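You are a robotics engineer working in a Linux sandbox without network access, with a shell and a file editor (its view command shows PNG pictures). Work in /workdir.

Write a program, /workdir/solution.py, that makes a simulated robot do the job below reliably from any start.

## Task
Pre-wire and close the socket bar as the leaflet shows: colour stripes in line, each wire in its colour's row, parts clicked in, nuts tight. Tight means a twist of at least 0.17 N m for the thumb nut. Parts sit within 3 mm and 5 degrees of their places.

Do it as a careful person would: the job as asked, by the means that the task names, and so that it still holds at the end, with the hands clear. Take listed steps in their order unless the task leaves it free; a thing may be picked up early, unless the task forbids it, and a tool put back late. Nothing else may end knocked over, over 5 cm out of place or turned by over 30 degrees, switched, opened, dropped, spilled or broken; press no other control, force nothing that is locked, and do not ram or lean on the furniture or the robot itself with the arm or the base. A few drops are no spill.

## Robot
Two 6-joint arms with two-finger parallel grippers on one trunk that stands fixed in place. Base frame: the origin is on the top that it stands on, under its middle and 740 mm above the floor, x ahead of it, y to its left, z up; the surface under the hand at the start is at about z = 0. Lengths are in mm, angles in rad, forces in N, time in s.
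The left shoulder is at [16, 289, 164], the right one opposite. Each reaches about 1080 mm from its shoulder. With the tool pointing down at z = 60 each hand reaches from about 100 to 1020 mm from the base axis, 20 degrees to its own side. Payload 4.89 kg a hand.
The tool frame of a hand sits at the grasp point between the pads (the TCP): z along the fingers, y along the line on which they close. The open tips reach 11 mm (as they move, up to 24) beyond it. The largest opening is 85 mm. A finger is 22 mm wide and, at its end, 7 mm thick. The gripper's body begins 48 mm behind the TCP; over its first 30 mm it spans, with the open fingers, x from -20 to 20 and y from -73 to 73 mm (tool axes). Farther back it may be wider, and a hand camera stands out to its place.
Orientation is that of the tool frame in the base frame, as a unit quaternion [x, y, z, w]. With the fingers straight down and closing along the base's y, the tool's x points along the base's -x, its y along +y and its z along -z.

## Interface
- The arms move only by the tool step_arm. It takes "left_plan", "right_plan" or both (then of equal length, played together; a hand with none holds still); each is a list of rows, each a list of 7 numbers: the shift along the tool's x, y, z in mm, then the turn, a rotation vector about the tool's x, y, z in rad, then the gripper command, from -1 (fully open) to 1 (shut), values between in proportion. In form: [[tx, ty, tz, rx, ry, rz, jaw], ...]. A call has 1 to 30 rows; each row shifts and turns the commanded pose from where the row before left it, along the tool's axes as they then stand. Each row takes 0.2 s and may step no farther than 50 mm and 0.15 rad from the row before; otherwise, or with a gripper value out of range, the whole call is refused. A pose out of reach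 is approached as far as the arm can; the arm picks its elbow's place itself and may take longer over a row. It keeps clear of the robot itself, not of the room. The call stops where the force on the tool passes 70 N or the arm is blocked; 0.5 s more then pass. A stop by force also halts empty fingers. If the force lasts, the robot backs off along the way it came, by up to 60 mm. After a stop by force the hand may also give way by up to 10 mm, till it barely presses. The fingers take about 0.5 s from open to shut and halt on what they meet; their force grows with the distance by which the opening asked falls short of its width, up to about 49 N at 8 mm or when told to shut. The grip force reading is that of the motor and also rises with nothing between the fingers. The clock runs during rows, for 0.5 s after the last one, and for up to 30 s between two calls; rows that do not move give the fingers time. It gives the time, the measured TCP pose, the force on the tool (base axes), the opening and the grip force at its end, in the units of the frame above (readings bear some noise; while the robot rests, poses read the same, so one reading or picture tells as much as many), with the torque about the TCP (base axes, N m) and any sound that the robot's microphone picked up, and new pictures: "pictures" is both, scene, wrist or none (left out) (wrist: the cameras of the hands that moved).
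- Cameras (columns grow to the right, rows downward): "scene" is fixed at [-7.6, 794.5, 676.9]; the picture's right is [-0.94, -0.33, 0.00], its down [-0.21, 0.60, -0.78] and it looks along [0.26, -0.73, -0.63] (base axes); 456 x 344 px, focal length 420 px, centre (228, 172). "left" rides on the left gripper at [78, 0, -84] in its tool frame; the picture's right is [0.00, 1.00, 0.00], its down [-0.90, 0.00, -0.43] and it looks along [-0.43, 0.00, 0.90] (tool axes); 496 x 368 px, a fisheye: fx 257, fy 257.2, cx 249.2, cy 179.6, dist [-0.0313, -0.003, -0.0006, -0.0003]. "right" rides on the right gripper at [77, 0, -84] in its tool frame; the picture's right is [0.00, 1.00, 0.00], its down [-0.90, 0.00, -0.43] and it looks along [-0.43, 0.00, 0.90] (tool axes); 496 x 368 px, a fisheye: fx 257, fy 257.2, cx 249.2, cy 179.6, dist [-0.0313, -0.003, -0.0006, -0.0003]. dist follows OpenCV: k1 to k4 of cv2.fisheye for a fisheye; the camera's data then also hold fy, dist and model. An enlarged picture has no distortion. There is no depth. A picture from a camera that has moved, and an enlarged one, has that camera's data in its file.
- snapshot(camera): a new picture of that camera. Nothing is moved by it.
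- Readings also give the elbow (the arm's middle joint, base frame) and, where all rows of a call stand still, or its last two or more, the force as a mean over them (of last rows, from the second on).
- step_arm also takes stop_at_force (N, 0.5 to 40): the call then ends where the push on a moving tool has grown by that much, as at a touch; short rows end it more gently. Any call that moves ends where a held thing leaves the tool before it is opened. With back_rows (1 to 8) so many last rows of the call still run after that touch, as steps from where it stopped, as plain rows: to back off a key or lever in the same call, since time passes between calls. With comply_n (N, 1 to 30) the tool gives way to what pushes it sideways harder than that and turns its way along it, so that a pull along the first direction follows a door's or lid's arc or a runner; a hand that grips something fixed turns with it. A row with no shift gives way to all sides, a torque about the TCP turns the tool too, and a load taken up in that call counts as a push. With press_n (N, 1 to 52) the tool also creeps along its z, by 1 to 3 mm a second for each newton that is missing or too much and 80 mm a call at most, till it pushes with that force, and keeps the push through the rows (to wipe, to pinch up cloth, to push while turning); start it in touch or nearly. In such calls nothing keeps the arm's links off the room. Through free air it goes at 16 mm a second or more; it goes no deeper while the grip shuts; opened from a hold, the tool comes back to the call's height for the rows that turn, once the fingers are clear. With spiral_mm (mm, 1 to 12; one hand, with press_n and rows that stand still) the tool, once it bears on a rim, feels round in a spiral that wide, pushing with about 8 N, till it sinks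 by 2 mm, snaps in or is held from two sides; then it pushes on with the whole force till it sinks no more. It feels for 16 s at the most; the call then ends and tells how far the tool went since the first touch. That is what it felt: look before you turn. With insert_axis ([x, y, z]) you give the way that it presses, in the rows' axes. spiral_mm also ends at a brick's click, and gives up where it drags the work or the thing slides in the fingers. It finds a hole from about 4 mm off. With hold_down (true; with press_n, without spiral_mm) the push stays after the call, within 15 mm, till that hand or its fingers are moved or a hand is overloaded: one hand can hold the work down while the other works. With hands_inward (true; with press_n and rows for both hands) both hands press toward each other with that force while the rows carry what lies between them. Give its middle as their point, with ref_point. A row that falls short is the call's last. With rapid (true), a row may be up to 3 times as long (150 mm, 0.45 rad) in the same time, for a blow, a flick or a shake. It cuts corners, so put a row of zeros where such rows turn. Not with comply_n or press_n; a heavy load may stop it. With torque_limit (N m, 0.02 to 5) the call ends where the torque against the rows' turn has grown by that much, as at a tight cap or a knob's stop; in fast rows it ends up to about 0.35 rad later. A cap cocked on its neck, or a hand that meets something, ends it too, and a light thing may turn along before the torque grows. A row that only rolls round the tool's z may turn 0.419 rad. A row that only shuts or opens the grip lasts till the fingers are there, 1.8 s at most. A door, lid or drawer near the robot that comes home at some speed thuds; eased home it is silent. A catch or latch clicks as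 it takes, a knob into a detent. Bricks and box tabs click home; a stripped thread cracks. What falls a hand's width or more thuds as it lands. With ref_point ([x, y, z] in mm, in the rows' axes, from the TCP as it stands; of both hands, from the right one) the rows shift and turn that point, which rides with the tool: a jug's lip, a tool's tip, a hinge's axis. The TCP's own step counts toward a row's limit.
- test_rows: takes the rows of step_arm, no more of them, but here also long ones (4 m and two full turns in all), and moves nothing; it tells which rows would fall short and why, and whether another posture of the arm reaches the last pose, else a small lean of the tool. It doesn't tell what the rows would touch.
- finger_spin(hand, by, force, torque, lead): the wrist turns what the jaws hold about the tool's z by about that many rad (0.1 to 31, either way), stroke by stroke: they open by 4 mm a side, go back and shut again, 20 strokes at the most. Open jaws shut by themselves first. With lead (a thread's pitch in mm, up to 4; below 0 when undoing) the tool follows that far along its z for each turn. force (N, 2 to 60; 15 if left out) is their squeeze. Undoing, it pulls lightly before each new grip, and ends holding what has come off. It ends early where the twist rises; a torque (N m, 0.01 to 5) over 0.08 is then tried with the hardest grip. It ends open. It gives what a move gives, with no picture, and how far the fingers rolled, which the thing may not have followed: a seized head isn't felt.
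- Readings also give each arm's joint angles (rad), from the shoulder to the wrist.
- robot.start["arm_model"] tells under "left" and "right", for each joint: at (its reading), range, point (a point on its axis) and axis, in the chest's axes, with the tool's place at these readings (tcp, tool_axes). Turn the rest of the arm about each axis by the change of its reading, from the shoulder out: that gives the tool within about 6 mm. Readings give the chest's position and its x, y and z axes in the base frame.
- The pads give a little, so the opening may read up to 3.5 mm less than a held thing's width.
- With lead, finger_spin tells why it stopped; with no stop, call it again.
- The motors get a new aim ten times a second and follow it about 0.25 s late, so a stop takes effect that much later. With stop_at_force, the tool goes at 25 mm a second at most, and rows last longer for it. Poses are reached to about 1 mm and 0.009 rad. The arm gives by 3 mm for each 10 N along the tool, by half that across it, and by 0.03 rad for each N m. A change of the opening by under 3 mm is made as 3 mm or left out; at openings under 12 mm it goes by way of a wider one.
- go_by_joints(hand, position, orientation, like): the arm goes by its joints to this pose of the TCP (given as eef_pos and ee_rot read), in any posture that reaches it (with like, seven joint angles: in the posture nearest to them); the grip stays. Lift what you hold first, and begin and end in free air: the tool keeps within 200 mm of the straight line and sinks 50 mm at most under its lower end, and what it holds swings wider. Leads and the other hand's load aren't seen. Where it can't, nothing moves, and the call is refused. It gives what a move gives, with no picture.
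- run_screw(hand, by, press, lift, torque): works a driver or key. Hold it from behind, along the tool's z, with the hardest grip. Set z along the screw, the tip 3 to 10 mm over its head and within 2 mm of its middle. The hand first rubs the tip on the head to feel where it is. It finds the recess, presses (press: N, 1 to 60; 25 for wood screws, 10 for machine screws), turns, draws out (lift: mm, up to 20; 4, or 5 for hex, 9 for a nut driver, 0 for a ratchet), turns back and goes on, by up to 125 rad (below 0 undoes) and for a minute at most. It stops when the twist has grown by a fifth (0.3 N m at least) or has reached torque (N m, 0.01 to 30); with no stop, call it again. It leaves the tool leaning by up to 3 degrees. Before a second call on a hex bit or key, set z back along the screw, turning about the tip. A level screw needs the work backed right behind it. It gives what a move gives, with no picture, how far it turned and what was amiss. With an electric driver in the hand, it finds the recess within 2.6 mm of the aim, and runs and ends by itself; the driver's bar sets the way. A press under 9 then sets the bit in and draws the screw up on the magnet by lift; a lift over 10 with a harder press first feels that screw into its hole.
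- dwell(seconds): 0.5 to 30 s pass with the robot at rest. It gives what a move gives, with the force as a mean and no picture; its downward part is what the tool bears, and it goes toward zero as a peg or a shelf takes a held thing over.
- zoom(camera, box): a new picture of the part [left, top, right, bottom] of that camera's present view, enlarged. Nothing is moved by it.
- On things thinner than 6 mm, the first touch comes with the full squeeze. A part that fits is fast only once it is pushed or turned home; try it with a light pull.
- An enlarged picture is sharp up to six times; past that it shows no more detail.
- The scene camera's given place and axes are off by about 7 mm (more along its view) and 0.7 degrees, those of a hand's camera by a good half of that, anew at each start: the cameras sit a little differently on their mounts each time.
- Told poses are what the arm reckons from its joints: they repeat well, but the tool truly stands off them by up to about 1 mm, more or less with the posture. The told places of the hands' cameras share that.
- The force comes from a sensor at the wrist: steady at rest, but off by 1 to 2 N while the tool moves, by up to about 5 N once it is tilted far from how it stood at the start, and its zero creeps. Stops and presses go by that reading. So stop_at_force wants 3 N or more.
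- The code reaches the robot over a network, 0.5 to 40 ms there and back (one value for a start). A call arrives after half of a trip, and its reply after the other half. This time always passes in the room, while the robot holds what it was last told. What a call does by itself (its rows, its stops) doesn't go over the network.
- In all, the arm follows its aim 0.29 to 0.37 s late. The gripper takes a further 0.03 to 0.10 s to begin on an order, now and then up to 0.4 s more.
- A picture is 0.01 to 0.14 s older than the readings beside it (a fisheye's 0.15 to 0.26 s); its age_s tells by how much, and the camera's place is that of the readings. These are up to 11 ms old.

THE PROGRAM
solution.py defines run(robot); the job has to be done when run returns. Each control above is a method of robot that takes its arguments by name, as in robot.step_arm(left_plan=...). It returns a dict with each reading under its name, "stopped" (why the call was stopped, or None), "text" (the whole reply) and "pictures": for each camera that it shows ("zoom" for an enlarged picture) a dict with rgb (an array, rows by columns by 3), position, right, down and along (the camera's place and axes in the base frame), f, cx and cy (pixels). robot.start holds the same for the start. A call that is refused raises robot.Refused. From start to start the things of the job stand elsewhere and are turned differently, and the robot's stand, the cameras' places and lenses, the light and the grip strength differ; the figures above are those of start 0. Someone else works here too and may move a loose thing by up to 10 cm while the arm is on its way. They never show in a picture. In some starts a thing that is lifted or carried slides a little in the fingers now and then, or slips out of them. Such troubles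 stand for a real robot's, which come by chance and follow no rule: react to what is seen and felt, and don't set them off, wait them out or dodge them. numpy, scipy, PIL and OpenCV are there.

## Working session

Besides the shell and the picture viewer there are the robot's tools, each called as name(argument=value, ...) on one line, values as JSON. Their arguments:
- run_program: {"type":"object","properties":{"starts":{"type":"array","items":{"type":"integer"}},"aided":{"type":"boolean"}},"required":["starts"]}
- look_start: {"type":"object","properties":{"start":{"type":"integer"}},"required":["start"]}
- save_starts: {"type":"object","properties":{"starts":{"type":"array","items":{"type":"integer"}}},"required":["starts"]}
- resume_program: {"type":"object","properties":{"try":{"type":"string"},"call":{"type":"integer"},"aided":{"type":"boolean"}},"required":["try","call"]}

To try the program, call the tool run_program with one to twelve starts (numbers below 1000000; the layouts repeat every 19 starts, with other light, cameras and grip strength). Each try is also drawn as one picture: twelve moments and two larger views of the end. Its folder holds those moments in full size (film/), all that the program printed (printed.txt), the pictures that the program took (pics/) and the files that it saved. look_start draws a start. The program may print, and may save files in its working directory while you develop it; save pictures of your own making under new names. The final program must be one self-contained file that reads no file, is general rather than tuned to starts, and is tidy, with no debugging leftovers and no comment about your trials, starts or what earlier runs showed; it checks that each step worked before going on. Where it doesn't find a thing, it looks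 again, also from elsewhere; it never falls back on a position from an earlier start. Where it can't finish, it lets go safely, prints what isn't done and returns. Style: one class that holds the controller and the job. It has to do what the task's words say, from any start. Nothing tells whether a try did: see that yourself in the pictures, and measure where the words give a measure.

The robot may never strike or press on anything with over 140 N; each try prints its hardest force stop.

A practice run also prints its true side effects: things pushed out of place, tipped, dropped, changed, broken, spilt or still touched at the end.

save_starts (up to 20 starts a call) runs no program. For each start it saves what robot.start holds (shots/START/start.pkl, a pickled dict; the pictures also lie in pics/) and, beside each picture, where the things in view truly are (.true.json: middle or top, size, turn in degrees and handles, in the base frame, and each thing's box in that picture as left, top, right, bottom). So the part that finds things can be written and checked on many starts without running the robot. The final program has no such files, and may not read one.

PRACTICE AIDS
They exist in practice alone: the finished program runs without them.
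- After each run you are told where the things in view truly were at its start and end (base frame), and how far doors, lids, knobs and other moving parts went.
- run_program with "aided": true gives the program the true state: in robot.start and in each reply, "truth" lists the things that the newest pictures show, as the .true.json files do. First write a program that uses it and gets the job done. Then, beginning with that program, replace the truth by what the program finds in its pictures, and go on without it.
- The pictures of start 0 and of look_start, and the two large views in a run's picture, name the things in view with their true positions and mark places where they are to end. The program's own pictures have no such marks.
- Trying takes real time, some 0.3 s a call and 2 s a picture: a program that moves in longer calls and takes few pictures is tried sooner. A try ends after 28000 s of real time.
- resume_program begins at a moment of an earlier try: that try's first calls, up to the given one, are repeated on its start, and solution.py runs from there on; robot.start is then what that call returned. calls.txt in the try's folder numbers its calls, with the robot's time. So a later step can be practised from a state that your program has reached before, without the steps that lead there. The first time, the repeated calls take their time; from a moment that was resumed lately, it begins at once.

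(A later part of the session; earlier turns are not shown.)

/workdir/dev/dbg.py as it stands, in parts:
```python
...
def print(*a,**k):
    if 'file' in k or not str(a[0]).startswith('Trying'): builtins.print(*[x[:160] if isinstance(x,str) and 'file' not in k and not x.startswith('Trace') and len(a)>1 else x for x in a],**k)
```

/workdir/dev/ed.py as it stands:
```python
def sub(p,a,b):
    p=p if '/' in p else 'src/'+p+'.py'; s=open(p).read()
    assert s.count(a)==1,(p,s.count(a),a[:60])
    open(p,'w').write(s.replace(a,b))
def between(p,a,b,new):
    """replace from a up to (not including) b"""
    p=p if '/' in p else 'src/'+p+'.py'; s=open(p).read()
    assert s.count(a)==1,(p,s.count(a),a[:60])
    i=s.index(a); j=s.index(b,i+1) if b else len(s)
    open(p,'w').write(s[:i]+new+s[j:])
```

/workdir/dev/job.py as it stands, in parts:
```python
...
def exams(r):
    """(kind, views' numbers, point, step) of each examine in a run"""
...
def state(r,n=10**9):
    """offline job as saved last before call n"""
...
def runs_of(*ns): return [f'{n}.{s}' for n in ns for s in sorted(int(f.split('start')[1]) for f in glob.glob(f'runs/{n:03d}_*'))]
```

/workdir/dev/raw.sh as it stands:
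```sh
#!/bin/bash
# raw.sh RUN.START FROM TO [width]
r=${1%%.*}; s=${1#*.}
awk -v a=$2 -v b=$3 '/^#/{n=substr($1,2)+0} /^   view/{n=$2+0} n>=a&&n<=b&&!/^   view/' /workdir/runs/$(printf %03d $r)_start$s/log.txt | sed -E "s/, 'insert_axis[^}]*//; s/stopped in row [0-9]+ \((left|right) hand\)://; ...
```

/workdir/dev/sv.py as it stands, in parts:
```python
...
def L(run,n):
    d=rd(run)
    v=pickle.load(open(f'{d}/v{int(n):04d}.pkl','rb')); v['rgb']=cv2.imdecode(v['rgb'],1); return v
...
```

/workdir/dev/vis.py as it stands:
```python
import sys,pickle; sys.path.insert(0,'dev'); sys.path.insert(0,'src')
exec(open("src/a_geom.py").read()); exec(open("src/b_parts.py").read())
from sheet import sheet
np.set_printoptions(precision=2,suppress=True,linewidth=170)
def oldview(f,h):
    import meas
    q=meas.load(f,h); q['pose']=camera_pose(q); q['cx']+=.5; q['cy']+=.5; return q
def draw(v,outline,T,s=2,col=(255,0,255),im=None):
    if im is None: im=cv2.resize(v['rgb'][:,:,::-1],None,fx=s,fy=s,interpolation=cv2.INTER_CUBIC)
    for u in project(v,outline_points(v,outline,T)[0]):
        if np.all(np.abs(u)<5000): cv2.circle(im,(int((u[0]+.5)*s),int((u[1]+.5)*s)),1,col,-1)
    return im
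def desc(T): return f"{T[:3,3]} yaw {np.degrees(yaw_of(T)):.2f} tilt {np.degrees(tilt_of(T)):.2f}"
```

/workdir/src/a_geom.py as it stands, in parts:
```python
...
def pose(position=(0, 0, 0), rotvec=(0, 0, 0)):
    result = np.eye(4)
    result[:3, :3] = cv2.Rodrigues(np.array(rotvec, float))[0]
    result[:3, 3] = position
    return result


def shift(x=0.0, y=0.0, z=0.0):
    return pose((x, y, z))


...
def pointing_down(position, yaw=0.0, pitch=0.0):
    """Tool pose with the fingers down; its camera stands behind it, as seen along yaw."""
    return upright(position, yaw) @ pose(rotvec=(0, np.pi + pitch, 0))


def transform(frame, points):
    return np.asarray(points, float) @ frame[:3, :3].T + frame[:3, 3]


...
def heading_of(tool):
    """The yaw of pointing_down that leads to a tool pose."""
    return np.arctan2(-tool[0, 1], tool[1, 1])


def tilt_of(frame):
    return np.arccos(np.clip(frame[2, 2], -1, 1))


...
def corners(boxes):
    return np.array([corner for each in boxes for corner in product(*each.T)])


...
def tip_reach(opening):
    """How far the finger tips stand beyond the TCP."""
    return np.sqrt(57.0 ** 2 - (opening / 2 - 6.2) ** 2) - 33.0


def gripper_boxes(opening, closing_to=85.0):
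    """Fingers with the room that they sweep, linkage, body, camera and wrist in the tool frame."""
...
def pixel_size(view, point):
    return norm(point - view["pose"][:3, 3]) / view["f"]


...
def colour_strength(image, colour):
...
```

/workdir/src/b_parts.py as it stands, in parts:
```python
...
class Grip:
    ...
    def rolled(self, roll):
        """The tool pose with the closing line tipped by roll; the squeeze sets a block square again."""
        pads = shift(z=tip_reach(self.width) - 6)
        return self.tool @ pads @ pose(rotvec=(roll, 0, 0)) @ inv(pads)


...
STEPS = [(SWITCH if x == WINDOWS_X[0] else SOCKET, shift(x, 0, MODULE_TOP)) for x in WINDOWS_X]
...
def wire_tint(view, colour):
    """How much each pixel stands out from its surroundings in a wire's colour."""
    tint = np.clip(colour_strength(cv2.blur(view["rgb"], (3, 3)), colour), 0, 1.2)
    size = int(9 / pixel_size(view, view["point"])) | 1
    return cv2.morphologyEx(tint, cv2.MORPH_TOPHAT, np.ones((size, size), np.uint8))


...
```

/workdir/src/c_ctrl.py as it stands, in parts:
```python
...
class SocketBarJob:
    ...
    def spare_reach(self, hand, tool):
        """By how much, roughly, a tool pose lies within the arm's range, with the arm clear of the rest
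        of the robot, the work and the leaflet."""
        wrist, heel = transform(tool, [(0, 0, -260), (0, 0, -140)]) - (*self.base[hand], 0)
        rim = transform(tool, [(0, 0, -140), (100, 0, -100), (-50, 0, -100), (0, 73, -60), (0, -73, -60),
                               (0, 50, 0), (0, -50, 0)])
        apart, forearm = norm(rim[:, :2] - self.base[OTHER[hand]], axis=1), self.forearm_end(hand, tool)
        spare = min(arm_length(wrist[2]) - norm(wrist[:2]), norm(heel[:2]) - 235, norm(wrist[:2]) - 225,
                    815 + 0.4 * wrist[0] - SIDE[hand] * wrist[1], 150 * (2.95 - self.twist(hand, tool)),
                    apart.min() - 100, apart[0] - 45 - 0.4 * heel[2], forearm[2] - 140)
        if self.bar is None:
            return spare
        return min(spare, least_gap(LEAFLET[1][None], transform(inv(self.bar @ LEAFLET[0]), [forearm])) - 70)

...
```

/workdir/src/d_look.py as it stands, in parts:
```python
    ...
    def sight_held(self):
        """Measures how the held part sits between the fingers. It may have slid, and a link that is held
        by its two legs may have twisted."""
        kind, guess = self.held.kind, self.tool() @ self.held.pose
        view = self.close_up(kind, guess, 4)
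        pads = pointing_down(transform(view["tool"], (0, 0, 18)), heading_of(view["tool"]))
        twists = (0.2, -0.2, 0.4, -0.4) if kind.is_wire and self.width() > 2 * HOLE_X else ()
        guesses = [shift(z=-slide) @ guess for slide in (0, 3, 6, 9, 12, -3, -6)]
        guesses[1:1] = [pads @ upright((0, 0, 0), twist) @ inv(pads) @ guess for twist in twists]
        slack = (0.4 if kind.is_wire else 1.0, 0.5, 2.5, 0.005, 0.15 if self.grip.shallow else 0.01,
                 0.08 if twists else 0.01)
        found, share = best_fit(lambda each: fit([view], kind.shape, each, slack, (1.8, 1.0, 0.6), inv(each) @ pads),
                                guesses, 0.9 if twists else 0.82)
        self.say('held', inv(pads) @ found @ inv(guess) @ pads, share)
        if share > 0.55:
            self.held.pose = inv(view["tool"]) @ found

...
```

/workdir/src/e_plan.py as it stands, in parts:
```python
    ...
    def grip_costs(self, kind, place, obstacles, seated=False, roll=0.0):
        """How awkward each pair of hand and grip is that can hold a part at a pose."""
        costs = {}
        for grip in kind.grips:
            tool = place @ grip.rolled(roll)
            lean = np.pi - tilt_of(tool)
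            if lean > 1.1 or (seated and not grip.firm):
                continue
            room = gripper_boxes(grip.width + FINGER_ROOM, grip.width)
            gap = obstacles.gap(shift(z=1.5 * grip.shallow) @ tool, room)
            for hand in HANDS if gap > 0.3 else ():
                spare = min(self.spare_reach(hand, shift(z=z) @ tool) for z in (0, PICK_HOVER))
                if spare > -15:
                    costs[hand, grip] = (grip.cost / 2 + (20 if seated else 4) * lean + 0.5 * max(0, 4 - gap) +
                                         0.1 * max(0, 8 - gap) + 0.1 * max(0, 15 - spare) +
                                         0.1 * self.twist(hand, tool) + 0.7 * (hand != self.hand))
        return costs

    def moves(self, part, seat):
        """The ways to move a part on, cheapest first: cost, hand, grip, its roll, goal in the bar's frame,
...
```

```bash
cd /workdir && PYTHONPATH=dev python3 - <<'EOP'
from ed import *
sub('d_look','(0.2, -0.2, 0.4, -0.4)','(0.15, -0.15, 0.3, -0.3, 0.45, -0.45)')
sub('d_look','0.08 if twists else 0.01','0.03 if twists else 0.01')
EOP
cat > dev/y.py <<'EOP'
from job import *
j=state('44.7',574); part=[p for p in j.loose if p.kind is SOCKET][0]
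import inspect
src=open('src/e_plan.py').read().replace('[:200]','[:900]'); exec('class J(Off):\n'+src); j.__class__=J
seen=set()
for i,m in enumerate(list(j.moves(part,STEPS[3][1]))):
    T=part.pose@m[2].rolled(m[3])
    if m[1:4] in seen: continue
    seen.add(m[1:4])
    if T[0,3]>185 and not m[3]: print(i,len(seen),round(m[0],1),m[1],T[:3,3],round(np.pi-tilt_of(T),2),m[3],round(heading_of(T),1),round(j.spare_reach('right',T)))
print(i,len(seen))
# model against measured reach
for yaw,sg in ((0,-1),(np.pi,1)):
    for off in (0,7,14,22):
        R=[]
        for p in np.arange(0,8)*.13:
            T=part.pose@pointing_down((0,0,-9),yaw,-sg*p)@shift(sg*off,0,2.5-tip_reach(45))
            P=transform(T,corners(gripper_boxes(56)[:9])); d=norm(P[:,:2]-j.base['left'],axis=1)
            R.append(f"{j.spare_reach('right',T):3.0f}/{d.min():3.0f}")
        print(round(yaw),off,*R)
EOP
python3 dev/y.py
```

```text
88 46 11.0 right [185.66 375.66  36.38] 0.13 0 -2.9 4
104 54 11.3 right [188.07 376.21  35.89] 0.26 0 -2.9 17
281 142 14.9 right [192.57 377.23  33.98] 0.52 0 -2.9 22
292 146 15.1 right [192.57 377.23  33.98] 0.52 0 0.2 9
371 186 16.9 right [185.9  375.71  28.23] 1.05 0 0.2 3
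459 232 17.9 left [185.9  375.71  28.23] 1.05 0 0.2 3
569 284
0 0 -29/ 74 -28/ 82 -23/ 90 -15/ 91  -3/ 92   8/ 93  10/ 93  11/ 94
0 7 -29/ 81 -27/ 89 -21/ 97 -11/ 97   2/ 98  13/ 98  15/ 98  16/ 98
0 14 -28/ 88 -25/ 96 -18/103  -7/103   6/103  19/103  19/103  14/102
0 22 -27/ 96 -22/104 -13/111  -2/110  11/110  25/109  25/108  11/107
3 0 -16/ 74  -7/ 82   1/ 90   4/ 91   6/ 92   8/ 93  10/ 93  11/ 94
3 7 -12/ 81  -2/ 89   8/ 97  10/ 97  12/ 98  13/ 98  15/ 98  16/ 98
3 14  -8/ 88   3/ 96  15/103  16/103  18/103  19/103  19/103  14/102
3 22  -3/ 96   8/104  21/111  24/110  25/110  25/109  25/108  11/107
```

```bash
cd /workdir && PYTHONPATH=dev python3 - <<'EOP'
from ed import *
sub('c_ctrl','''        rim = transform(tool, [(0, 0, -140), (100, 0, -100), (-50, 0, -100), (0, 73, -60), (0, -73, -60),
                               (0, 50, 0), (0, -50, 0)])
''','''        rim = transform(tool, [(0, 0, -140), (100, 0, -100), (-50, 0, -100), (0, 73, -60), (0, -73, -60),
                               (0, 50, 0), (0, -50, 0), *product((11, -11), (28, -28), [20])])
''')
sub('e_plan','0.1 * max(0, 8 - gap) + 0.1 * max(0, 15 - spare) +','0.1 * max(0, 8 - gap) + 0.1 * max(0, 15 - spare) + 3 * (spare < 0) +')
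EOP
python3 dev/y.py | head -7; ./mk full
```

```text
3 3 11.0 right [185.66 375.66  36.38] 0.13 0 -2.9 4
10 6 12.0 right [188.07 376.21  35.89] 0.26 0 -2.9 8
145 75 15.2 right [192.57 377.23  33.98] 0.52 0 0.2 9
162 82 15.5 right [192.57 377.23  33.98] 0.52 0 -2.9 9
370 188 17.9 left [185.9  375.71  28.23] 1.05 0 0.2 0
399 206 23.1 right [185.9  375.71  28.23] 1.05 0 0.2 0
507 254
built
```

run_program(starts=[1,6,7,10,16])

```text
start 1: the program ran to its end; ended at 1295 s after 630 calls; force stops 0; side effects: none; picture: runs/046_start1/film.png
truly, at the start (base frame, mm): back cover middle [440.0, -110.0, 28.0], turned -89.0 degrees; switch module middle [230.0, 13.0, 21.0], turned -180.0 degrees; socket module middle [248.0, 172.0, 21.0], turned -72.0 degrees; socket module middle [141.0, 270.0, 13.0], turned -42.0 degrees; socket module middle [346.0, 49.0, 21.0], turned -171.0 degrees; green link wire middle [280.0, -332.0, 24.0], turned -90.0 degrees; green link wire middle [280.0, -386.0, 24.0], turned -90.0 degrees; green link wire middle [280.0, -440.0, 24.0], turned -90.0 degrees; blue link wire middle [325.0, -332.0, 24.0], turned -90.0 degrees; blue link wire middle [325.0, -386.0, 24.0], turned -90.0 degrees; blue link wire middle [325.0, -440.0, 24.0], turned -90.0 degrees; red link wire middle [235.0, -332.0, 24.0], turned -90.0 degrees; red link wire middle [235.0, -386.0, 24.0], turned -90.0 degrees; red link wire middle [235.0, -440.0, 24.0], turned -90.0 degrees; red tail wire middle [233.0, -480.0, 45.0], turned -90.0 degrees; green tail wire middle [278.0, -480.0, 45.0], turned -90.0 degrees
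truly, at the end (base frame, mm): back cover middle [301.0, -131.0, 41.0], turned -90.0 degrees; switch module middle [301.0, -59.0, 22.0], turned -90.0 degrees; socket module middle [301.0, -155.0, 22.0], turned -90.0 degrees; socket module middle [301.0, -203.0, 22.0], turned -90.0 degrees; green link wire middle [301.0, -179.0, 41.0], turned -90.0 degrees; green link wire middle [301.0, -131.0, 41.0], turned -90.0 degrees; green link wire middle [301.0, -83.0, 41.0], turned -89.0 degrees; blue link wire middle [316.0, -131.0, 41.0], turned -89.0 degrees; blue link wire middle [316.0, -83.0, 41.0], turned -90.0 degrees; blue link wire middle [316.0, -179.0, 41.0], turned -90.0 degrees; red link wire middle [286.0, -179.0, 41.0], turned 90.0 degrees; red link wire middle [286.0, -83.0, 41.0], turned 90.0 degrees; red link wire middle [286.0, -131.0, 41.0], turned -90.0 degrees; red tail wire middle [286.0, -47.0, 63.0], turned 46.0 degrees; green tail wire middle [301.0, -47.0, 63.0], turned -45.0 degrees; blue tail wire middle [316.0, -47.0, 63.0], turned -45.0 degrees
The socket bar is assembled.

start 6: the program ran to its end; ended at 1194 s after 571 calls; force stops 0; side effects: none; picture: runs/046_start6/film.png
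truly, at the start (base frame, mm): back cover middle [409.0, -50.0, 28.0], turned -89.0 degrees; switch module middle [241.0, 464.0, 21.0], turned 105.0 degrees; socket module middle [273.0, 542.0, 13.0], turned -48.0 degrees; socket module middle [335.0, 355.0, 21.0], turned -86.0 degrees; green link wire middle [280.0, -82.0, 24.0], turned -90.0 degrees; green link wire middle [280.0, -136.0, 24.0], turned -90.0 degrees; green link wire middle [280.0, -190.0, 24.0], turned -90.0 degrees; blue link wire middle [325.0, -82.0, 24.0], turned -90.0 degrees; blue link wire middle [325.0, -136.0, 24.0], turned -90.0 degrees; blue link wire middle [325.0, -190.0, 24.0], turned -90.0 degrees; red link wire middle [235.0, -82.0, 24.0], turned -90.0 degrees; red link wire middle [235.0, -136.0, 24.0], turned -90.0 degrees; red link wire middle [235.0, -190.0, 24.0], turned -90.0 degrees; red tail wire middle [233.0, -230.0, 45.0], turned -90.0 degrees; green tail wire middle [278.0, -230.0, 45.0], turned -90.0 degrees; blue tail wire middle [323.0, -230.0, 45.0], turned -90.0 degrees
truly, at the end (base frame, mm): back cover middle [301.0, 120.0, 41.0], turned -90.0 degrees; switch module middle [300.0, 192.0, 22.0], turned -90.0 degrees; socket module middle [300.0, 144.0, 22.0], turned -89.0 degrees; socket module middle [301.0, 96.0, 22.0], turned -89.0 degrees; green link wire middle [301.0, 72.0, 41.0], turned -89.0 degrees; green link wire middle [301.0, 120.0, 41.0], turned -89.0 degrees; blue link wire middle [316.0, 120.0, 41.0], turned -90.0 degrees; blue link wire middle [315.0, 168.0, 41.0], turned -90.0 degrees; blue link wire middle [316.0, 72.0, 41.0], turned -89.0 degrees; blue tail wire middle [315.0, 204.0, 63.0], turned -46.0 degrees; cable bush middle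 [300.0, 204.0, 65.0], turned -90.0 degrees; thumb nut middle [300.0, 242.0, 69.0], turned 137.0 degrees; thumb nut middle [301.0, -2.0, 69.0], turned -79.0 degrees; socket bar frame middle [301.0, 120.0, 41.0], turned -90.0 degrees; socket bar board middle [345.0, 120.0, 9.0], turned -90.0 degrees
The socket bar is assembled.

start 7: the program ran to its end; ended at 1206 s after 602 calls; force stops 0; side effects: none; picture: runs/046_start7/film.png
truly, at the start (base frame, mm): back cover middle [440.0, -10.0, 28.0], turned -89.0 degrees; switch module middle [231.0, 238.0, 21.0], turned -121.0 degrees; socket module middle [234.0, 163.0, 21.0], turned 39.0 degrees; socket module middle [167.0, 372.0, 13.0], turned -167.0 degrees; socket module middle [334.0, 303.0, 21.0], turned 141.0 degrees; green link wire middle [280.0, -232.0, 24.0], turned -90.0 degrees; green link wire middle [280.0, -286.0, 24.0], turned -90.0 degrees; green link wire middle [280.0, -340.0, 24.0], turned -90.0 degrees; blue link wire middle [325.0, -232.0, 24.0], turned -90.0 degrees; blue link wire middle [325.0, -286.0, 24.0], turned -90.0 degrees; blue link wire middle [325.0, -340.0, 24.0], turned -90.0 degrees; red link wire middle [235.0, -232.0, 24.0], turned -90.0 degrees; red link wire middle [235.0, -286.0, 24.0], turned -90.0 degrees; red link wire middle [235.0, -340.0, 24.0], turned -90.0 degrees; red tail wire middle [233.0, -380.0, 45.0], turned -90.0 degrees; green tail wire middle [278.0, -380.0, 45.0], turned -90.0 degrees
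truly, at the end (base frame, mm): back cover middle [300.0, -30.0, 41.0], turned -90.0 degrees; switch module middle [301.0, 43.0, 22.0], turned -90.0 degrees; socket module middle [301.0, -101.0, 22.0], turned -90.0 degrees; socket module middle [301.0, -5.0, 22.0], turned -90.0 degrees; socket module middle [301.0, -53.0, 22.0], turned -90.0 degrees; green link wire middle [301.0, -77.0, 41.0], turned -90.0 degrees; green link wire middle [301.0, -29.0, 41.0], turned -90.0 degrees; green link wire middle [301.0, 19.0, 41.0], turned -90.0 degrees; blue link wire middle [316.0, -29.0, 41.0], turned -90.0 degrees; blue link wire middle [316.0, 19.0, 41.0], turned -90.0 degrees; blue link wire middle [316.0, -77.0, 41.0], turned -90.0 degrees; red link wire middle [286.0, -77.0, 41.0], turned -90.0 degrees; red link wire middle [286.0, 19.0, 41.0], turned -90.0 degrees; red link wire middle [286.0, -29.0, 41.0], turned -90.0 degrees; green tail wire middle [301.0, 55.0, 63.0], turned -90.0 degrees; blue tail wire middle [316.0, 55.0, 63.0], turned -44.0 degrees
The socket bar is assembled.

start 10: the program ran to its end; ended at 1013 s after 554 calls; force stops 0; side effects: none; picture: runs/046_start10/film.png
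truly, at the start (base frame, mm): back cover middle [425.0, 206.0, 28.0], turned -91.0 degrees; switch module middle [207.0, 235.0, 21.0], turned -13.0 degrees; socket module middle [210.0, 34.0, 21.0], turned 128.0 degrees; socket module middle [289.0, 459.0, 19.0], turned 88.0 degrees; socket module middle [327.0, 298.0, 21.0], turned -162.0 degrees; green link wire middle [280.0, -132.0, 24.0], turned -90.0 degrees; green link wire middle [280.0, -186.0, 24.0], turned -90.0 degrees; green link wire middle [280.0, -240.0, 24.0], turned -90.0 degrees; blue link wire middle [325.0, -132.0, 24.0], turned -90.0 degrees; blue link wire middle [325.0, -186.0, 24.0], turned -90.0 degrees; blue link wire middle [325.0, -240.0, 24.0], turned -90.0 degrees; red link wire middle [235.0, -132.0, 24.0], turned -90.0 degrees; red link wire middle [235.0, -186.0, 24.0], turned -90.0 degrees; red link wire middle [235.0, -240.0, 24.0], turned -90.0 degrees; red tail wire middle [233.0, -280.0, 45.0], turned -90.0 degrees; green tail wire middle [278.0, -280.0, 45.0], turned -90.0 degrees
truly, at the end (base frame, mm): back cover middle [425.0, 206.0, 28.0], turned -91.0 degrees; switch module middle [301.0, 141.0, 22.0], turned -90.0 degrees; socket module middle [300.0, -3.0, 22.0], turned -90.0 degrees; socket module middle [301.0, 93.0, 22.0], turned -90.0 degrees; socket module middle [300.0, 45.0, 22.0], turned -90.0 degrees; green link wire middle [298.0, 331.0, 10.0], turned 90.0 degrees; green link wire middle [301.0, 69.0, 41.0], turned -90.0 degrees; green link wire middle [301.0, 117.0, 41.0], turned -90.0 degrees; blue link wire middle [324.0, -132.0, 24.0], turned -90.0 degrees; blue link wire middle [324.0, -186.0, 24.0], turned -90.0 degrees; blue link wire middle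 [315.0, 21.0, 41.0], turned -90.0 degrees; red link wire middle [234.0, -132.0, 24.0], turned -90.0 degrees; red link wire middle [234.0, -186.0, 24.0], turned -90.0 degrees; red link wire middle [286.0, 69.0, 41.0], turned -90.0 degrees; green tail wire middle [278.0, -280.0, 45.0], turned -90.0 degrees; blue tail wire middle [323.0, -280.0, 45.0], turned -90.0 degrees
Stopped: the green link could not be fitted. Not fitted: green link, red link, red link, blue link, blue link, green tail, red tail, blue tail, back cover, cable bush, thumb nut, thumb nut

start 16: the program ran to its end; ended at 1404 s after 658 calls; force stops 0; side effects: none; picture: runs/046_start16/film.png
truly, at the start (base frame, mm): back cover middle [440.0, -10.0, 28.0], turned -89.0 degrees; switch module middle [216.0, 267.0, 21.0], turned -24.0 degrees; socket module middle [202.0, 133.0, 21.0], turned -83.0 degrees; socket module middle [343.0, 203.0, 21.0], turned -34.0 degrees; socket module middle [276.0, 378.0, 16.0], turned 22.0 degrees; green link wire middle [280.0, -232.0, 24.0], turned -90.0 degrees; green link wire middle [280.0, -286.0, 24.0], turned -90.0 degrees; green link wire middle [280.0, -340.0, 24.0], turned -90.0 degrees; blue link wire middle [325.0, -232.0, 24.0], turned -90.0 degrees; blue link wire middle [325.0, -286.0, 24.0], turned -90.0 degrees; blue link wire middle [325.0, -340.0, 24.0], turned -90.0 degrees; red link wire middle [235.0, -232.0, 24.0], turned -90.0 degrees; red link wire middle [235.0, -286.0, 24.0], turned -90.0 degrees; red link wire middle [235.0, -340.0, 24.0], turned -90.0 degrees; red tail wire middle [233.0, -380.0, 45.0], turned -90.0 degrees; green tail wire middle [278.0, -380.0, 45.0], turned -90.0 degrees
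truly, at the end (base frame, mm): back cover middle [300.0, -29.0, 41.0], turned -90.0 degrees; switch module middle [300.0, 43.0, 22.0], turned -90.0 degrees; socket module middle [300.0, -101.0, 22.0], turned -90.0 degrees; socket module middle [300.0, -53.0, 22.0], turned -90.0 degrees; socket module middle [300.0, -5.0, 22.0], turned -90.0 degrees; green link wire middle [300.0, -77.0, 41.0], turned -91.0 degrees; green link wire middle [300.0, -29.0, 41.0], turned -91.0 degrees; green link wire middle [300.0, 19.0, 41.0], turned -90.0 degrees; blue link wire middle [315.0, -29.0, 41.0], turned -90.0 degrees; blue link wire middle [315.0, 19.0, 41.0], turned -91.0 degrees; blue link wire middle [315.0, -77.0, 41.0], turned -90.0 degrees; red link wire middle [285.0, -77.0, 41.0], turned -90.0 degrees; red link wire middle [285.0, 19.0, 41.0], turned -90.0 degrees; red link wire middle [285.0, -29.0, 41.0], turned -90.0 degrees; red tail wire middle [285.0, 55.0, 63.0], turned 46.0 degrees; green tail wire middle [300.0, 55.0, 63.0], turned -57.0 degrees
The socket bar is assembled.
```

```bash
cd /workdir; cat dev/an.py; python3 dev/an.py 46 150 32
```

```text
"""an.py RUN[.START] : anomalies in logs"""
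import sys,glob,re
import numpy as np
a=sys.argv[1].split('.'); W=int(sys.argv[2]) if len(sys.argv)>2 else 150
num=lambda s:[float(x) for x in re.findall(r'-?\d+\.?\d*(?:e-?\d+)?',s)]
for f in sorted(glob.glob(f'/workdir/runs/{int(a[0]):03d}_start'+(a[1] if len(a)>1 else '*')+'/log.txt'),key=lambda f:int(re.findall(r'start(\d+)',f)[0])):
    st=int(re.findall(r'start(\d+)',f)[0]); print('##',st,'layout',st%19); step='-'; call=0; L=open(f).read().split('\n'); out=[]; noted=[]; spir=0
    for l in L:
        t=l.strip(); bad=False
        m=re.match(r'#(\d+) ',l) or re.match(r'   view (\d+)',l)
        if m: call=int(m.group(1))
        if t.startswith('====='): step=t.split()[1]
        elif t.startswith(('noted','wire')): noted.append(t.split()[1][0]+t.split()[2][0])
        elif t.startswith('cal'): bad=num(t)[0]<7 or num(t)[7]>.2
        elif t.startswith(('RETRY','STOPPED','Trace','File','NOTE','examine','strays','pressed','floor')) or 'Error' in t: bad=True
        elif t.startswith('spiral'): bad='True' not in t; spir+=1
        elif t.startswith('inspect'): n=num(t); bad=n[-2]<.6 or (n[-1]>6)
        elif t.startswith('locate'): n=num(t); bad=n[-3]<.5 or n[-2]>2.5
        elif t.startswith(('bar','guide')): n=num(t); bad=0<n[-1]<.6 or max(map(abs,n[:2]))>2.5
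        elif t.startswith('held'): n=num(t); bad=n[-1]<.6 or max(map(abs,n[:2]))>1.0 or abs(n[2])>2 or max(map(abs,n[3:6]))>1
        elif t.startswith('entry'): bad=max(map(abs,num(t)))>1.0
        elif t.startswith('check'): n=num(t); bad=n[-1]<.55 or abs(n[2])>2
        elif t.startswith('plan'): bad='last True' not in t or num(t.split('lean')[1])[0]>.3; t=t[:t.index('[')]
        elif t.startswith('released'): bad='False' in t and step not in('16','18','19')
        elif l.startswith('#'):
            bad=bool(re.search('left the|out of reach|passed|block|thud|crack',l)) or ('heard' in l and 'snap' not in l)
        if bad and (not out or out[-1][1]!=t): out.append((f'{step}/{call}',t))
    from collections import Counter
    c=Counter(noted[:20]); exp={'gl':3,'rl':3,'bl':3,'gt':1,'rt':1,'bt':1,'bc':1,'sm':4,'tn':2,'cb':1}
    if noted and dict(c)!=exp: print('  survey',dict(c))
    if spir: print('  spirals',spir)
    M=int(sys.argv[3]) if len(sys.argv)>3 else 14
    for k,t in (out if len(out)<=M else out[:M-3]+[('...',len(out))]+out[-3:]): print(' ',k,re.sub(r'  +',' ',str(t))[:W])
## 1 layout 1
  spirals 3
  1/118 held [0.12 0.29 2.63] r[ 0. -0.05] yaw 0.09 0.98
  3/160 locate socket module [346.42 49.36 34.76] r[0. 0.] yaw 8.45 0.08 d 0.08 misfit 2.27
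  3/160 RETRY the socket module is not where it was
  3/165 strays [412.35 108.95 19.58]
  3/174 examine socket module [412.21 108.82 34.63] r[0. 0.] yaw 10.89 misfit -1 share 0.97 from [412.35 108.95 19.58]
  7/283 held [ 0. 0.11 -0.01] r[-0.03 -0.01] yaw 19.06 0.92
  16/537 check [0.72 0.62 2.23] r[0. 0.] yaw 0.09 0.8
  17/563 released 0.34 clicked False
  17/566 pressed -0.68 True
  17/567 #567 877s step r [300.2, -46.9, 119.8] y90.2 t0.2 F[0.3, -0.3, -0.5] o38.0 g0.1 stopped in row 3 (right hand): the held thing left the tool; the comma
## 6 layout 6
  spirals 2
  13/400 spiral [ 2.11 -1.21 0.67] False [0.15, -0.22, -0.03]
  17/504 released 1.07 clicked False
  17/507 pressed -0.05 True
  17/508 #508 784s step l [300.2, 203.5, 121.0] y-89.8 t0.2 F[0.0, -0.7, 0.4] o38.8 g0.0 stopped in row 3 (left hand): the held thing left the tool; the comman
## 7 layout 7
  spirals 2
  1/111 plan socket module right last False cost 13.21 w 45 lean 0.29 0.26 roll -0.12 
  1/118 plan socket module right last False cost 11.08 w 45 lean 0.13 0.13 roll 0 
  6/274 entry [-1.22 0.11] [ 0.05 0.23 -0.13]
  16/507 check [0.12 1.01 2.25] r[0. 0.] yaw 0.07 0.77
  17/533 released 0.6 clicked False
  17/536 pressed -0.48 True
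  17/537 #537 800s step l [299.0, 54.1, 118.9] y-89.8 t0.2 F[-0.5, 0.2, 0.2] o38.7 g0.1 stopped in row 3 (left hand): the held thing left the tool; the command
  19/591 spiral [-0.53 -0.08 7.07] False [-0.03, -0.16, 0.02]
## 10 layout 10
  1/113 inspect socket module [289.2 464.88 31.74] r[0. 0.] yaw -84.15 0.7 d 6.82
  1/122 examine socket module [289.35 464.07 31.84] r[ 0.85 -17.7 ] yaw -92.20 misfit -1 share 1.0 from [290.28 467.07 12.37]
  1/124 plan socket module left last True cost 4.28 w 45 lean 0.31 0.0 roll 0 
  1/124 plan socket module left last True cost 2.88 w 45 lean 0.31 0.0 roll 0 
  1/137 examine socket module [289.5 463.97 31.42] r[ 0.84 -17.87] yaw -92.27 misfit -1 share 0.93 from [289.39 460.11 19.46]
  1/137 plan socket module left last True cost 2.86 w 45 lean 0.31 0.0 roll 0 
  8/311 RETRY the green link has turned in the fingers
  8/320 strays [304.97 330.99 10.38]
  8/329 examine green link [282.32 331.01 10.19] r[90.52 0.2 ] yaw 90.21 misfit 0.27 share 0.98 from [304.97 330.99 10.38]
  8/336 plan green link right last False cost 35.06 w 27.3 lean 0.01 0.0 roll 0 
  8/347 examine green link [301.43 282.28 18. ] r[-46.93 49.09] yaw -4.20 misfit 0.14 share 0.64 from [297.49 331.07 10.05]
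  8/350 plan green link left last False cost 17.05 w 3.3 lean 1.06 0.13 roll 0 
  8/350 plan green link left last False cost 15.69 w 3.3 lean 1.06 0.13 roll 0 
  8/363 examine green link [282.48 331. 9.97] r[88.97 -0.5 ] yaw 90.33 misfit 0.41 share 0.94 from [309.92 293.42 23.84]
  8/368 plan green link right last False cost 35.1 w 27.3 lean 0.02 0.0 roll 0 
  8/368 plan green link right last False cost 32.26 w 27.3 lean 0.02 0.0 roll 0 
  8/381 examine green link [331.13 379.38 -50.49] r[45.89 36.48] yaw -94.25 misfit 1.11 share 0.55 from [297.65 331.08 10.25]
  8/381 RETRY the green link is not where it was
  8/386 strays [305.19 330.69 10.38] [442.78 291.67 10.38] [488.09 327.75 10.38] [370.99 132.36 10.38] [346.75 117.86 10.38]
  8/395 examine green link [281.79 330.98 10.7 ] r[-90.52 0.53] yaw -89.58 misfit -0.0 share 0.94 from [305.19 330.69 10.38]
  8/395 RETRY the green link can't be gripped where it lies
  8/407 examine green link [295.75 283.33 34.99] r[-64.83 30.33] yaw -18.46 misfit 0.13 share 0.66 from [296.97 331.09 10.56]
  8/407 plan green link right last False cost 18.25 w 27.3 lean 0.61 1.05 roll 0 
  8/411 #411 710s step r [317.5, 308.6, 139.1] y-35.7 t26.7 F[1.4, 0.3, -0.2] o38.0 g0.1 right hand out of reach, approached as far as the arm can: row 3 (row
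  8/411 RETRY the arm was stopped on its way
  8/413 plan green link right last False cost 18.25 w 27.3 lean 0.61 1.05 roll 0 
  8/420 RETRY the green link is not between the fingers
  8/429 plan green link right last False cost 22.4 w 27.3 lean 0.6 1.05 roll 0 
  8/440 examine green link [306.56 240.43 41.34] r[-66.49 39.18] yaw -5.81 misfit 0.2 share 0.59 from [303.39 295.55 39.94]
  ... 50
  8/550 examine green link [282. 331.04 11.2 ] r[-91.86 0.05] yaw -90.07 misfit -0.0 share 0.91 from [304.67 330.38 10.38]
  8/550 RETRY the green link can't be gripped where it lies
  8/550 STOPPED the green link could not be fitted
## 16 layout 16
  spirals 4
  1/104 inspect socket module [274.77 383.68 18.16] r[0. 0.] yaw -157.86 0.81 d 6.39
  1/108 locate socket module [274.54 384.48 15.84] r[0. 0.] yaw -157.99 0.19 d 2.46 misfit 0.79
  1/108 RETRY the socket module is not where it was
  1/113 strays [275.94 382.09 11.45]
  1/122 examine socket module [275.35 380.35 28.68] r[ 7.89 -0.01] yaw -158.12 misfit -1 share 0.98 from [275.94 382.09 11.45]
  2/161 held [ 0.36 -0.2 2.03] r[-0.03 -0.09] yaw 0.03 0.97
  11/364 held [-0.1 -1.01 -0.82] r[0.04 0.05] yaw 19.04 1.0
  11/366 RETRY the blue link has turned in the fingers
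  11/375 strays [347.22 208.65 9.78]
  11/384 examine blue link [340.61 230.55 9.94] r[89.9 0.07] yaw 18.83 misfit 0.1 share 0.93 from [347.22 208.65 9.78]
  11/384 plan blue link left last False cost 20.92 w 27.3 lean 0.91 0.66 roll 0 
  11/391 floor [-0.02 0.77 -2.01]
  11/395 held [-0.05 0.06 0.72] r[ 0.03 -1.54] yaw -0.30 0.94
  13/463 spiral [1.67 1.09 0.53] False [-0.13, 0.54, 0.0]
  17/567 released 2.02 clicked False
  17/571 pressed 0.29 True
  17/572 #572 933s step l [298.4, 54.9, 125.5] y-90.2 t0.3 F[1.1, -0.3, -1.2] o38.9 g0.0 stopped in row 4 (left hand): the held thing left the tool; the comman
  18/616 spiral [1.12 0.44 7.28] False [0.06, -0.03, -0.01]
```

```bash
cd /workdir; dev/raw.sh 46.10 306 352 170 | grep -v " test "; dev/raw.sh 46.16 362 367 150; dev/raw.sh 46.16 390 404 150; python3 dev/sv.py 46.10 6 0.55 320-381
```

```text
 locate green link [ 281.63 -131.98 8.68] r[-4.19 -0.01] yaw 90.36 0.92 d 0.7 misfit 0.0
#307 l [278.7, -131.6, 78.3] y0.2 t4.4 F[-0.1, 0.0, 0.2] o38.0 g0.0 
#308 l [278.5, -132.7, 48.2] y0.6 t4.0 F[-0.2, -0.3, 0.0] o38.0 g0.1 sf10 
#309 l [278.5, -132.5, 48.2] y0.6 t4.0 F[-0.1, 1.1, 0.4] o27.6 g45.4 
#310 l [277.3, -132.4, 103.2] y0.6 t4.0 F[0.0, -0.5, -0.2] o27.6 g45.7 
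#311 l [300.9, 21.3, 100.9] y0.0 t0.3 F[-0.5, 0.0, 0.3] o3.6 g41.3 
 RETRY the green link has turned in the fingers
#312 l [301.0, 21.6, 130.1] y0.0 t0.3 F[-0.4, -0.6, -0.6] o3.6 g41.6 
#313 l [281.6, 328.9, 109.3] y-89.9 t0.4 F[-0.1, -0.1, 0.0] o3.6 g41.6 
#314 l [281.8, 329.2, 53.2] y-89.9 t0.4 F[0.6, -0.1, 0.7] o3.6 g41.7 sf4 FSTOP
#315 l [281.7, 329.2, 53.2] y-89.9 t0.3 F[-0.1, -0.3, -0.1] o3.6 g41.1 
#316 l [281.7, 329.2, 53.2] y-89.9 t0.4 F[-0.1, -0.2, 0.3] o12.7 g0.0 
#317 l [281.5, 328.9, 108.5] y-89.9 t0.3 F[-0.1, 0.0, -0.1] o12.7 g0.0 
#319 l [332.8, 343.5, 252.1] y11.5 t17.4 F[-1.1, -1.0, -0.3] o12.7 g0.0 
 strays [304.97 330.99 10.38]
#322 l [317.9, 357.1, 135.2] y-109.3 t14.3 F[-0.6, -0.6, 0.0] o12.7 g0.1 
#325 l [301.0, 333.9, 138.3] y11.1 t2.9 F[0.0, -0.1, -0.1] o12.7 g0.0 
#328 l [321.5, 306.5, 135.2] y131.2 t14.3 F[-0.2, -0.3, 0.2] o12.7 g0.1 
 examine green link [282.32 331.01 10.19] r[90.52 0.2 ] yaw 90.21 misfit 0.27 share 0.98 from [304.97 330.99 10.38]
#334 l [99.4, 165.4, 350.0] y-49.5 t0.4 F[-0.1, 0.3, 0.5] o85.1 g0.0 
#335 l [-58.0, 191.6, 349.8] y-86.2 t0.2 F[0.4, -0.3, -0.3] o85.1 g0.0 
#336 r [294.9, -306.7, 349.7] y-5.2 t0.1 F[0.6, 0.2, 0.7] o85.1 g0.0 
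 plan green link right last False cost 35.06 w 27.3 lean 0.01 0.0 roll 0 [-0. 23.11 18. ] [260. 4.82 -10.85] r[90. -0.] yaw 180.00
#340 r [280.5, 349.2, 124.5] y-57.2 t14.4 F[0.5, 0.3, 0.2] o38.4 g0.1 
#343 r [289.8, 309.4, 126.6] y62.5 t14.5 F[0.0, 1.0, 1.0] o38.4 g0.0 
#346 r [319.8, 336.3, 126.4] y-177.0 t14.4 F[0.4, 0.5, 0.4] o38.4 g0.1 
 examine green link [301.43 282.28 18. ] r[-46.93 49.09] yaw -4.20 misfit 0.14 share 0.64 from [297.49 331.07 10.05]
#349 r [-56.0, -192.1, 352.0] y86.0 t0.3 F[0.3, 0.4, -0.1] o85.1 g0.1 
#350 l [292.6, 308.1, 350.3] y5.5 t0.3 F[0.0, -0.2, -0.8] o85.1 g0.0 
 plan green link left last False cost 17.05 w 3.3 lean 1.06 0.13 roll 0 [-5.56 0. 39.53] [-201.02 19.87 -12.56] r[0. 0.] yaw -179.59
 plan green link left last False cost 15.69 w 3.3 lean 1.06 0.13 roll 0 [-5.56 0. 39.53] [-201.02 19.87 -12.56] r[0. 0.] yaw -179.59
#362 l [318.1, 18.3, 100.5] y-0.1 t0.2 F[-0.1, -0.3, 0.2] o25.9 g49.9 
 bar [-0.16 -0.14 0. ] r[0. 0.] yaw -0.03 1.0
 held [-0.1 -1.01 -0.82] r[0.04 0.05] yaw 19.04 1.0
#365 l [317.3, 18.9, 79.5] y19.0 t0.1 F[0.0, -1.1, 0.1] o25.9 g49.2 
 entry [-0.64 -0.19] [-0.14 0.23 0.06]
#366 l [317.6, 18.4, 69.4] y19.0 t0.1 F[0.6, -0.7, 0.9] o3.1 g45.4 sf11 FSTOP
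 RETRY the blue link has turned in the fingers
#367 l [317.5, 18.4, 129.8] y19.0 t0.1 F[-0.2, -1.4, -0.6] o3.1 g44.9 
#390 l [352.1, 198.0, 35.7] y-71.1 t51.3 F[-0.8, -3.4, -0.2] o38.9 g0.0 sf10 
#391 l [351.7, 199.2, 30.8] y-71.1 t51.3 F[0.2, -3.3, -0.2] o38.9 g0.0 sf4 FSTOP
 floor [-0.02 0.77 -2.01]
#392 l [352.1, 199.0, 31.8] y-71.2 t51.3 F[0.5, -3.8, 1.4] o27.6 g49.6 
#393 l [351.3, 198.5, 85.5] y-71.2 t51.3 F[-0.5, -3.5, -1.8] o27.6 g49.8 
#394 l [213.9, -232.3, 77.4] y-0.1 t37.9 F[-0.6, 0.7, -0.8] o27.6 g50.0 
 held [-0.05 0.06 0.72] r[ 0.03 -1.54] yaw -0.30 0.94
#396 l [214.2, -232.0, 57.2] y-0.6 t36.4 F[0.2, -0.1, -0.9] o27.6 g50.4 sf10 
#397 l [214.4, -232.2, 43.3] y-0.7 t36.4 F[-0.1, 0.1, 0.1] o27.6 g50.4 sf4 FSTOP
#398 l [214.4, -232.2, 43.4] y-0.7 t36.4 F[-0.1, 0.1, -0.1] o27.6 g49.1 
#399 l [214.4, -232.2, 43.3] y-0.7 t36.4 F[-0.5, 0.6, -0.4] o35.2 g0.0 
#400 l [214.4, -232.1, 98.7] y-0.7 t36.3 F[0.0, 0.3, -1.2] o35.2 g0.1 
 plan blue link left last True cost 1.87 w 27.3 lean 0.0 0.0 roll 0 [ 0. -4. 39.81] [ 48. -15. 4.9] r[0. 0.] yaw 0.00
#404 l [241.2, -237.0, 146.9] y-74.9 t0.2 F[0.0, -0.5, 0.1] o37.9 g0.1 
```

View /workdir/dev/a.png

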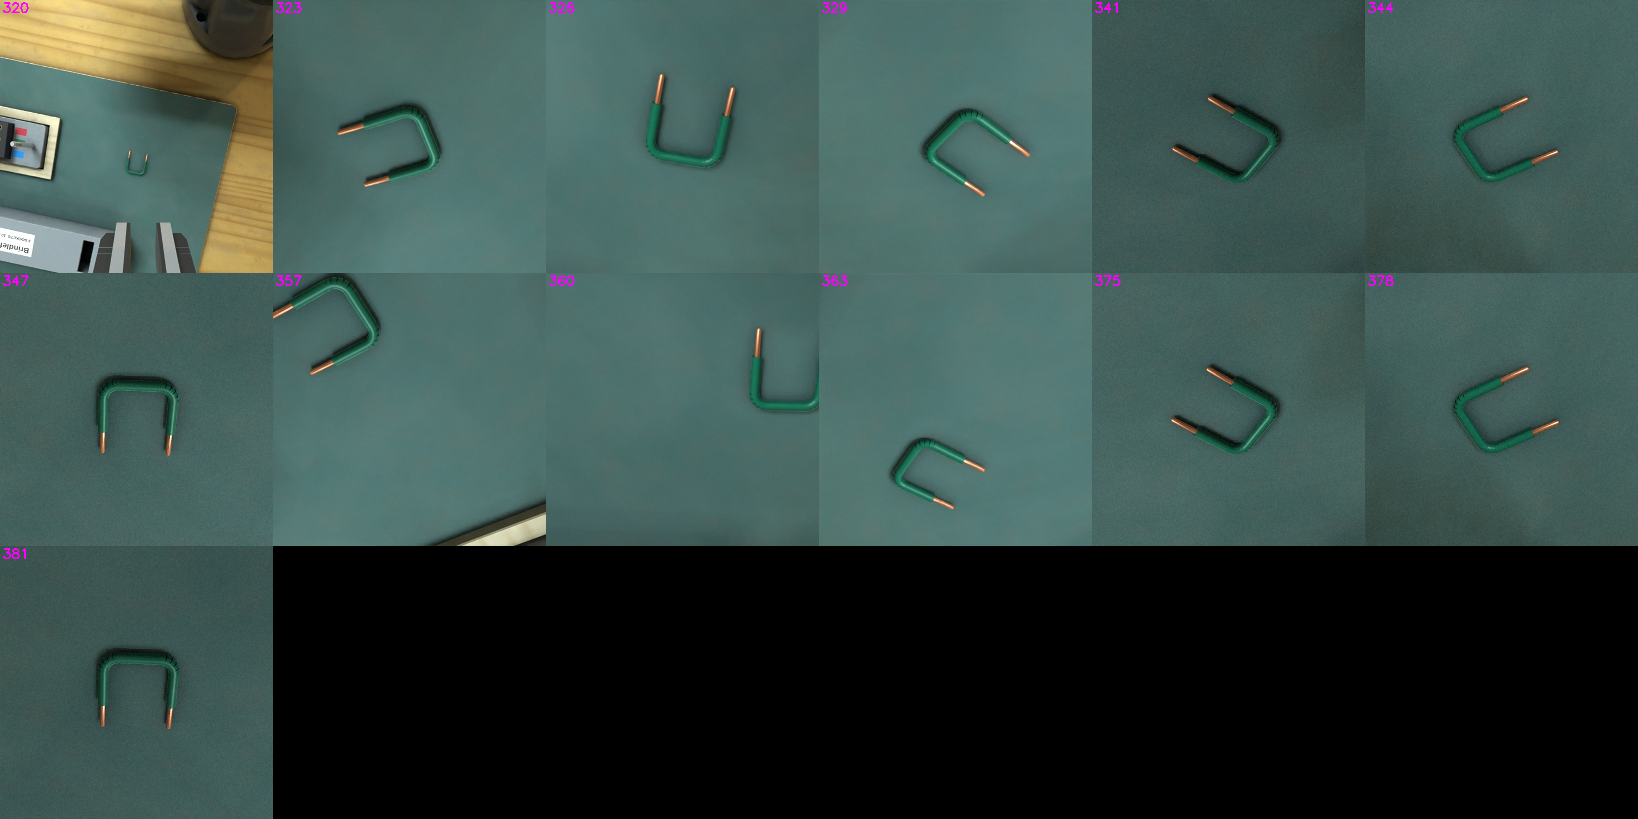

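```bash
cd /workdir && cat > dev/y.py <<'EOP'
from job import *
def tint2(view,colour):
    cell=pixel_size(view,view['point'])
    t=np.clip(colour_strength(cv2.GaussianBlur(view['rgb'],(0,0),max(.8,.45/cell)),colour),0,2.0)
    size=int(9/cell)|1
    return cv2.morphologyEx(t,cv2.MORPH_TOPHAT,np.ones((size,size),np.uint8))
rows=[]
S=[('46.10',341),('46.10',323),('46.10',386),('46.16',378)]
for r in runs_of(43)+['44.6']:
    E=[e for e in exams(r) if e[0].is_wire]
    print(r,len(E))
    for e in E[::max(1,len(E)//2)][:2]: S.append((r,e[1][0],e[0].shade))
ims=[]
for s in S[:12]:
    v=L(*s[:2]); c=s[2] if len(s)>2 else ('blue' if s[0]=='46.16' else 'green')
    a=wire_tint(v,c); b=tint2(v,c)
    g=lambda t,l,h:np.dstack([((t>l)*110+(t>h)*145).astype(np.uint8)]*3)
    ims.append(np.hstack([cv2.resize(x,(170,170),interpolation=cv2.INTER_AREA) for x in (v['rgb'][:,:,::-1],g(a,.3,.4),g(b,.5,.75))]))
while len(ims)%3: ims.append(ims[0]*0)
cv2.imwrite('dev/a.png',np.vstack([np.hstack(ims[i:i+3]) for i in range(0,len(ims),3)]))
EOP
python3 dev/y.py
```

```text
43.2 0
43.5 17
43.11 45
43.13 36
44.6 14
```

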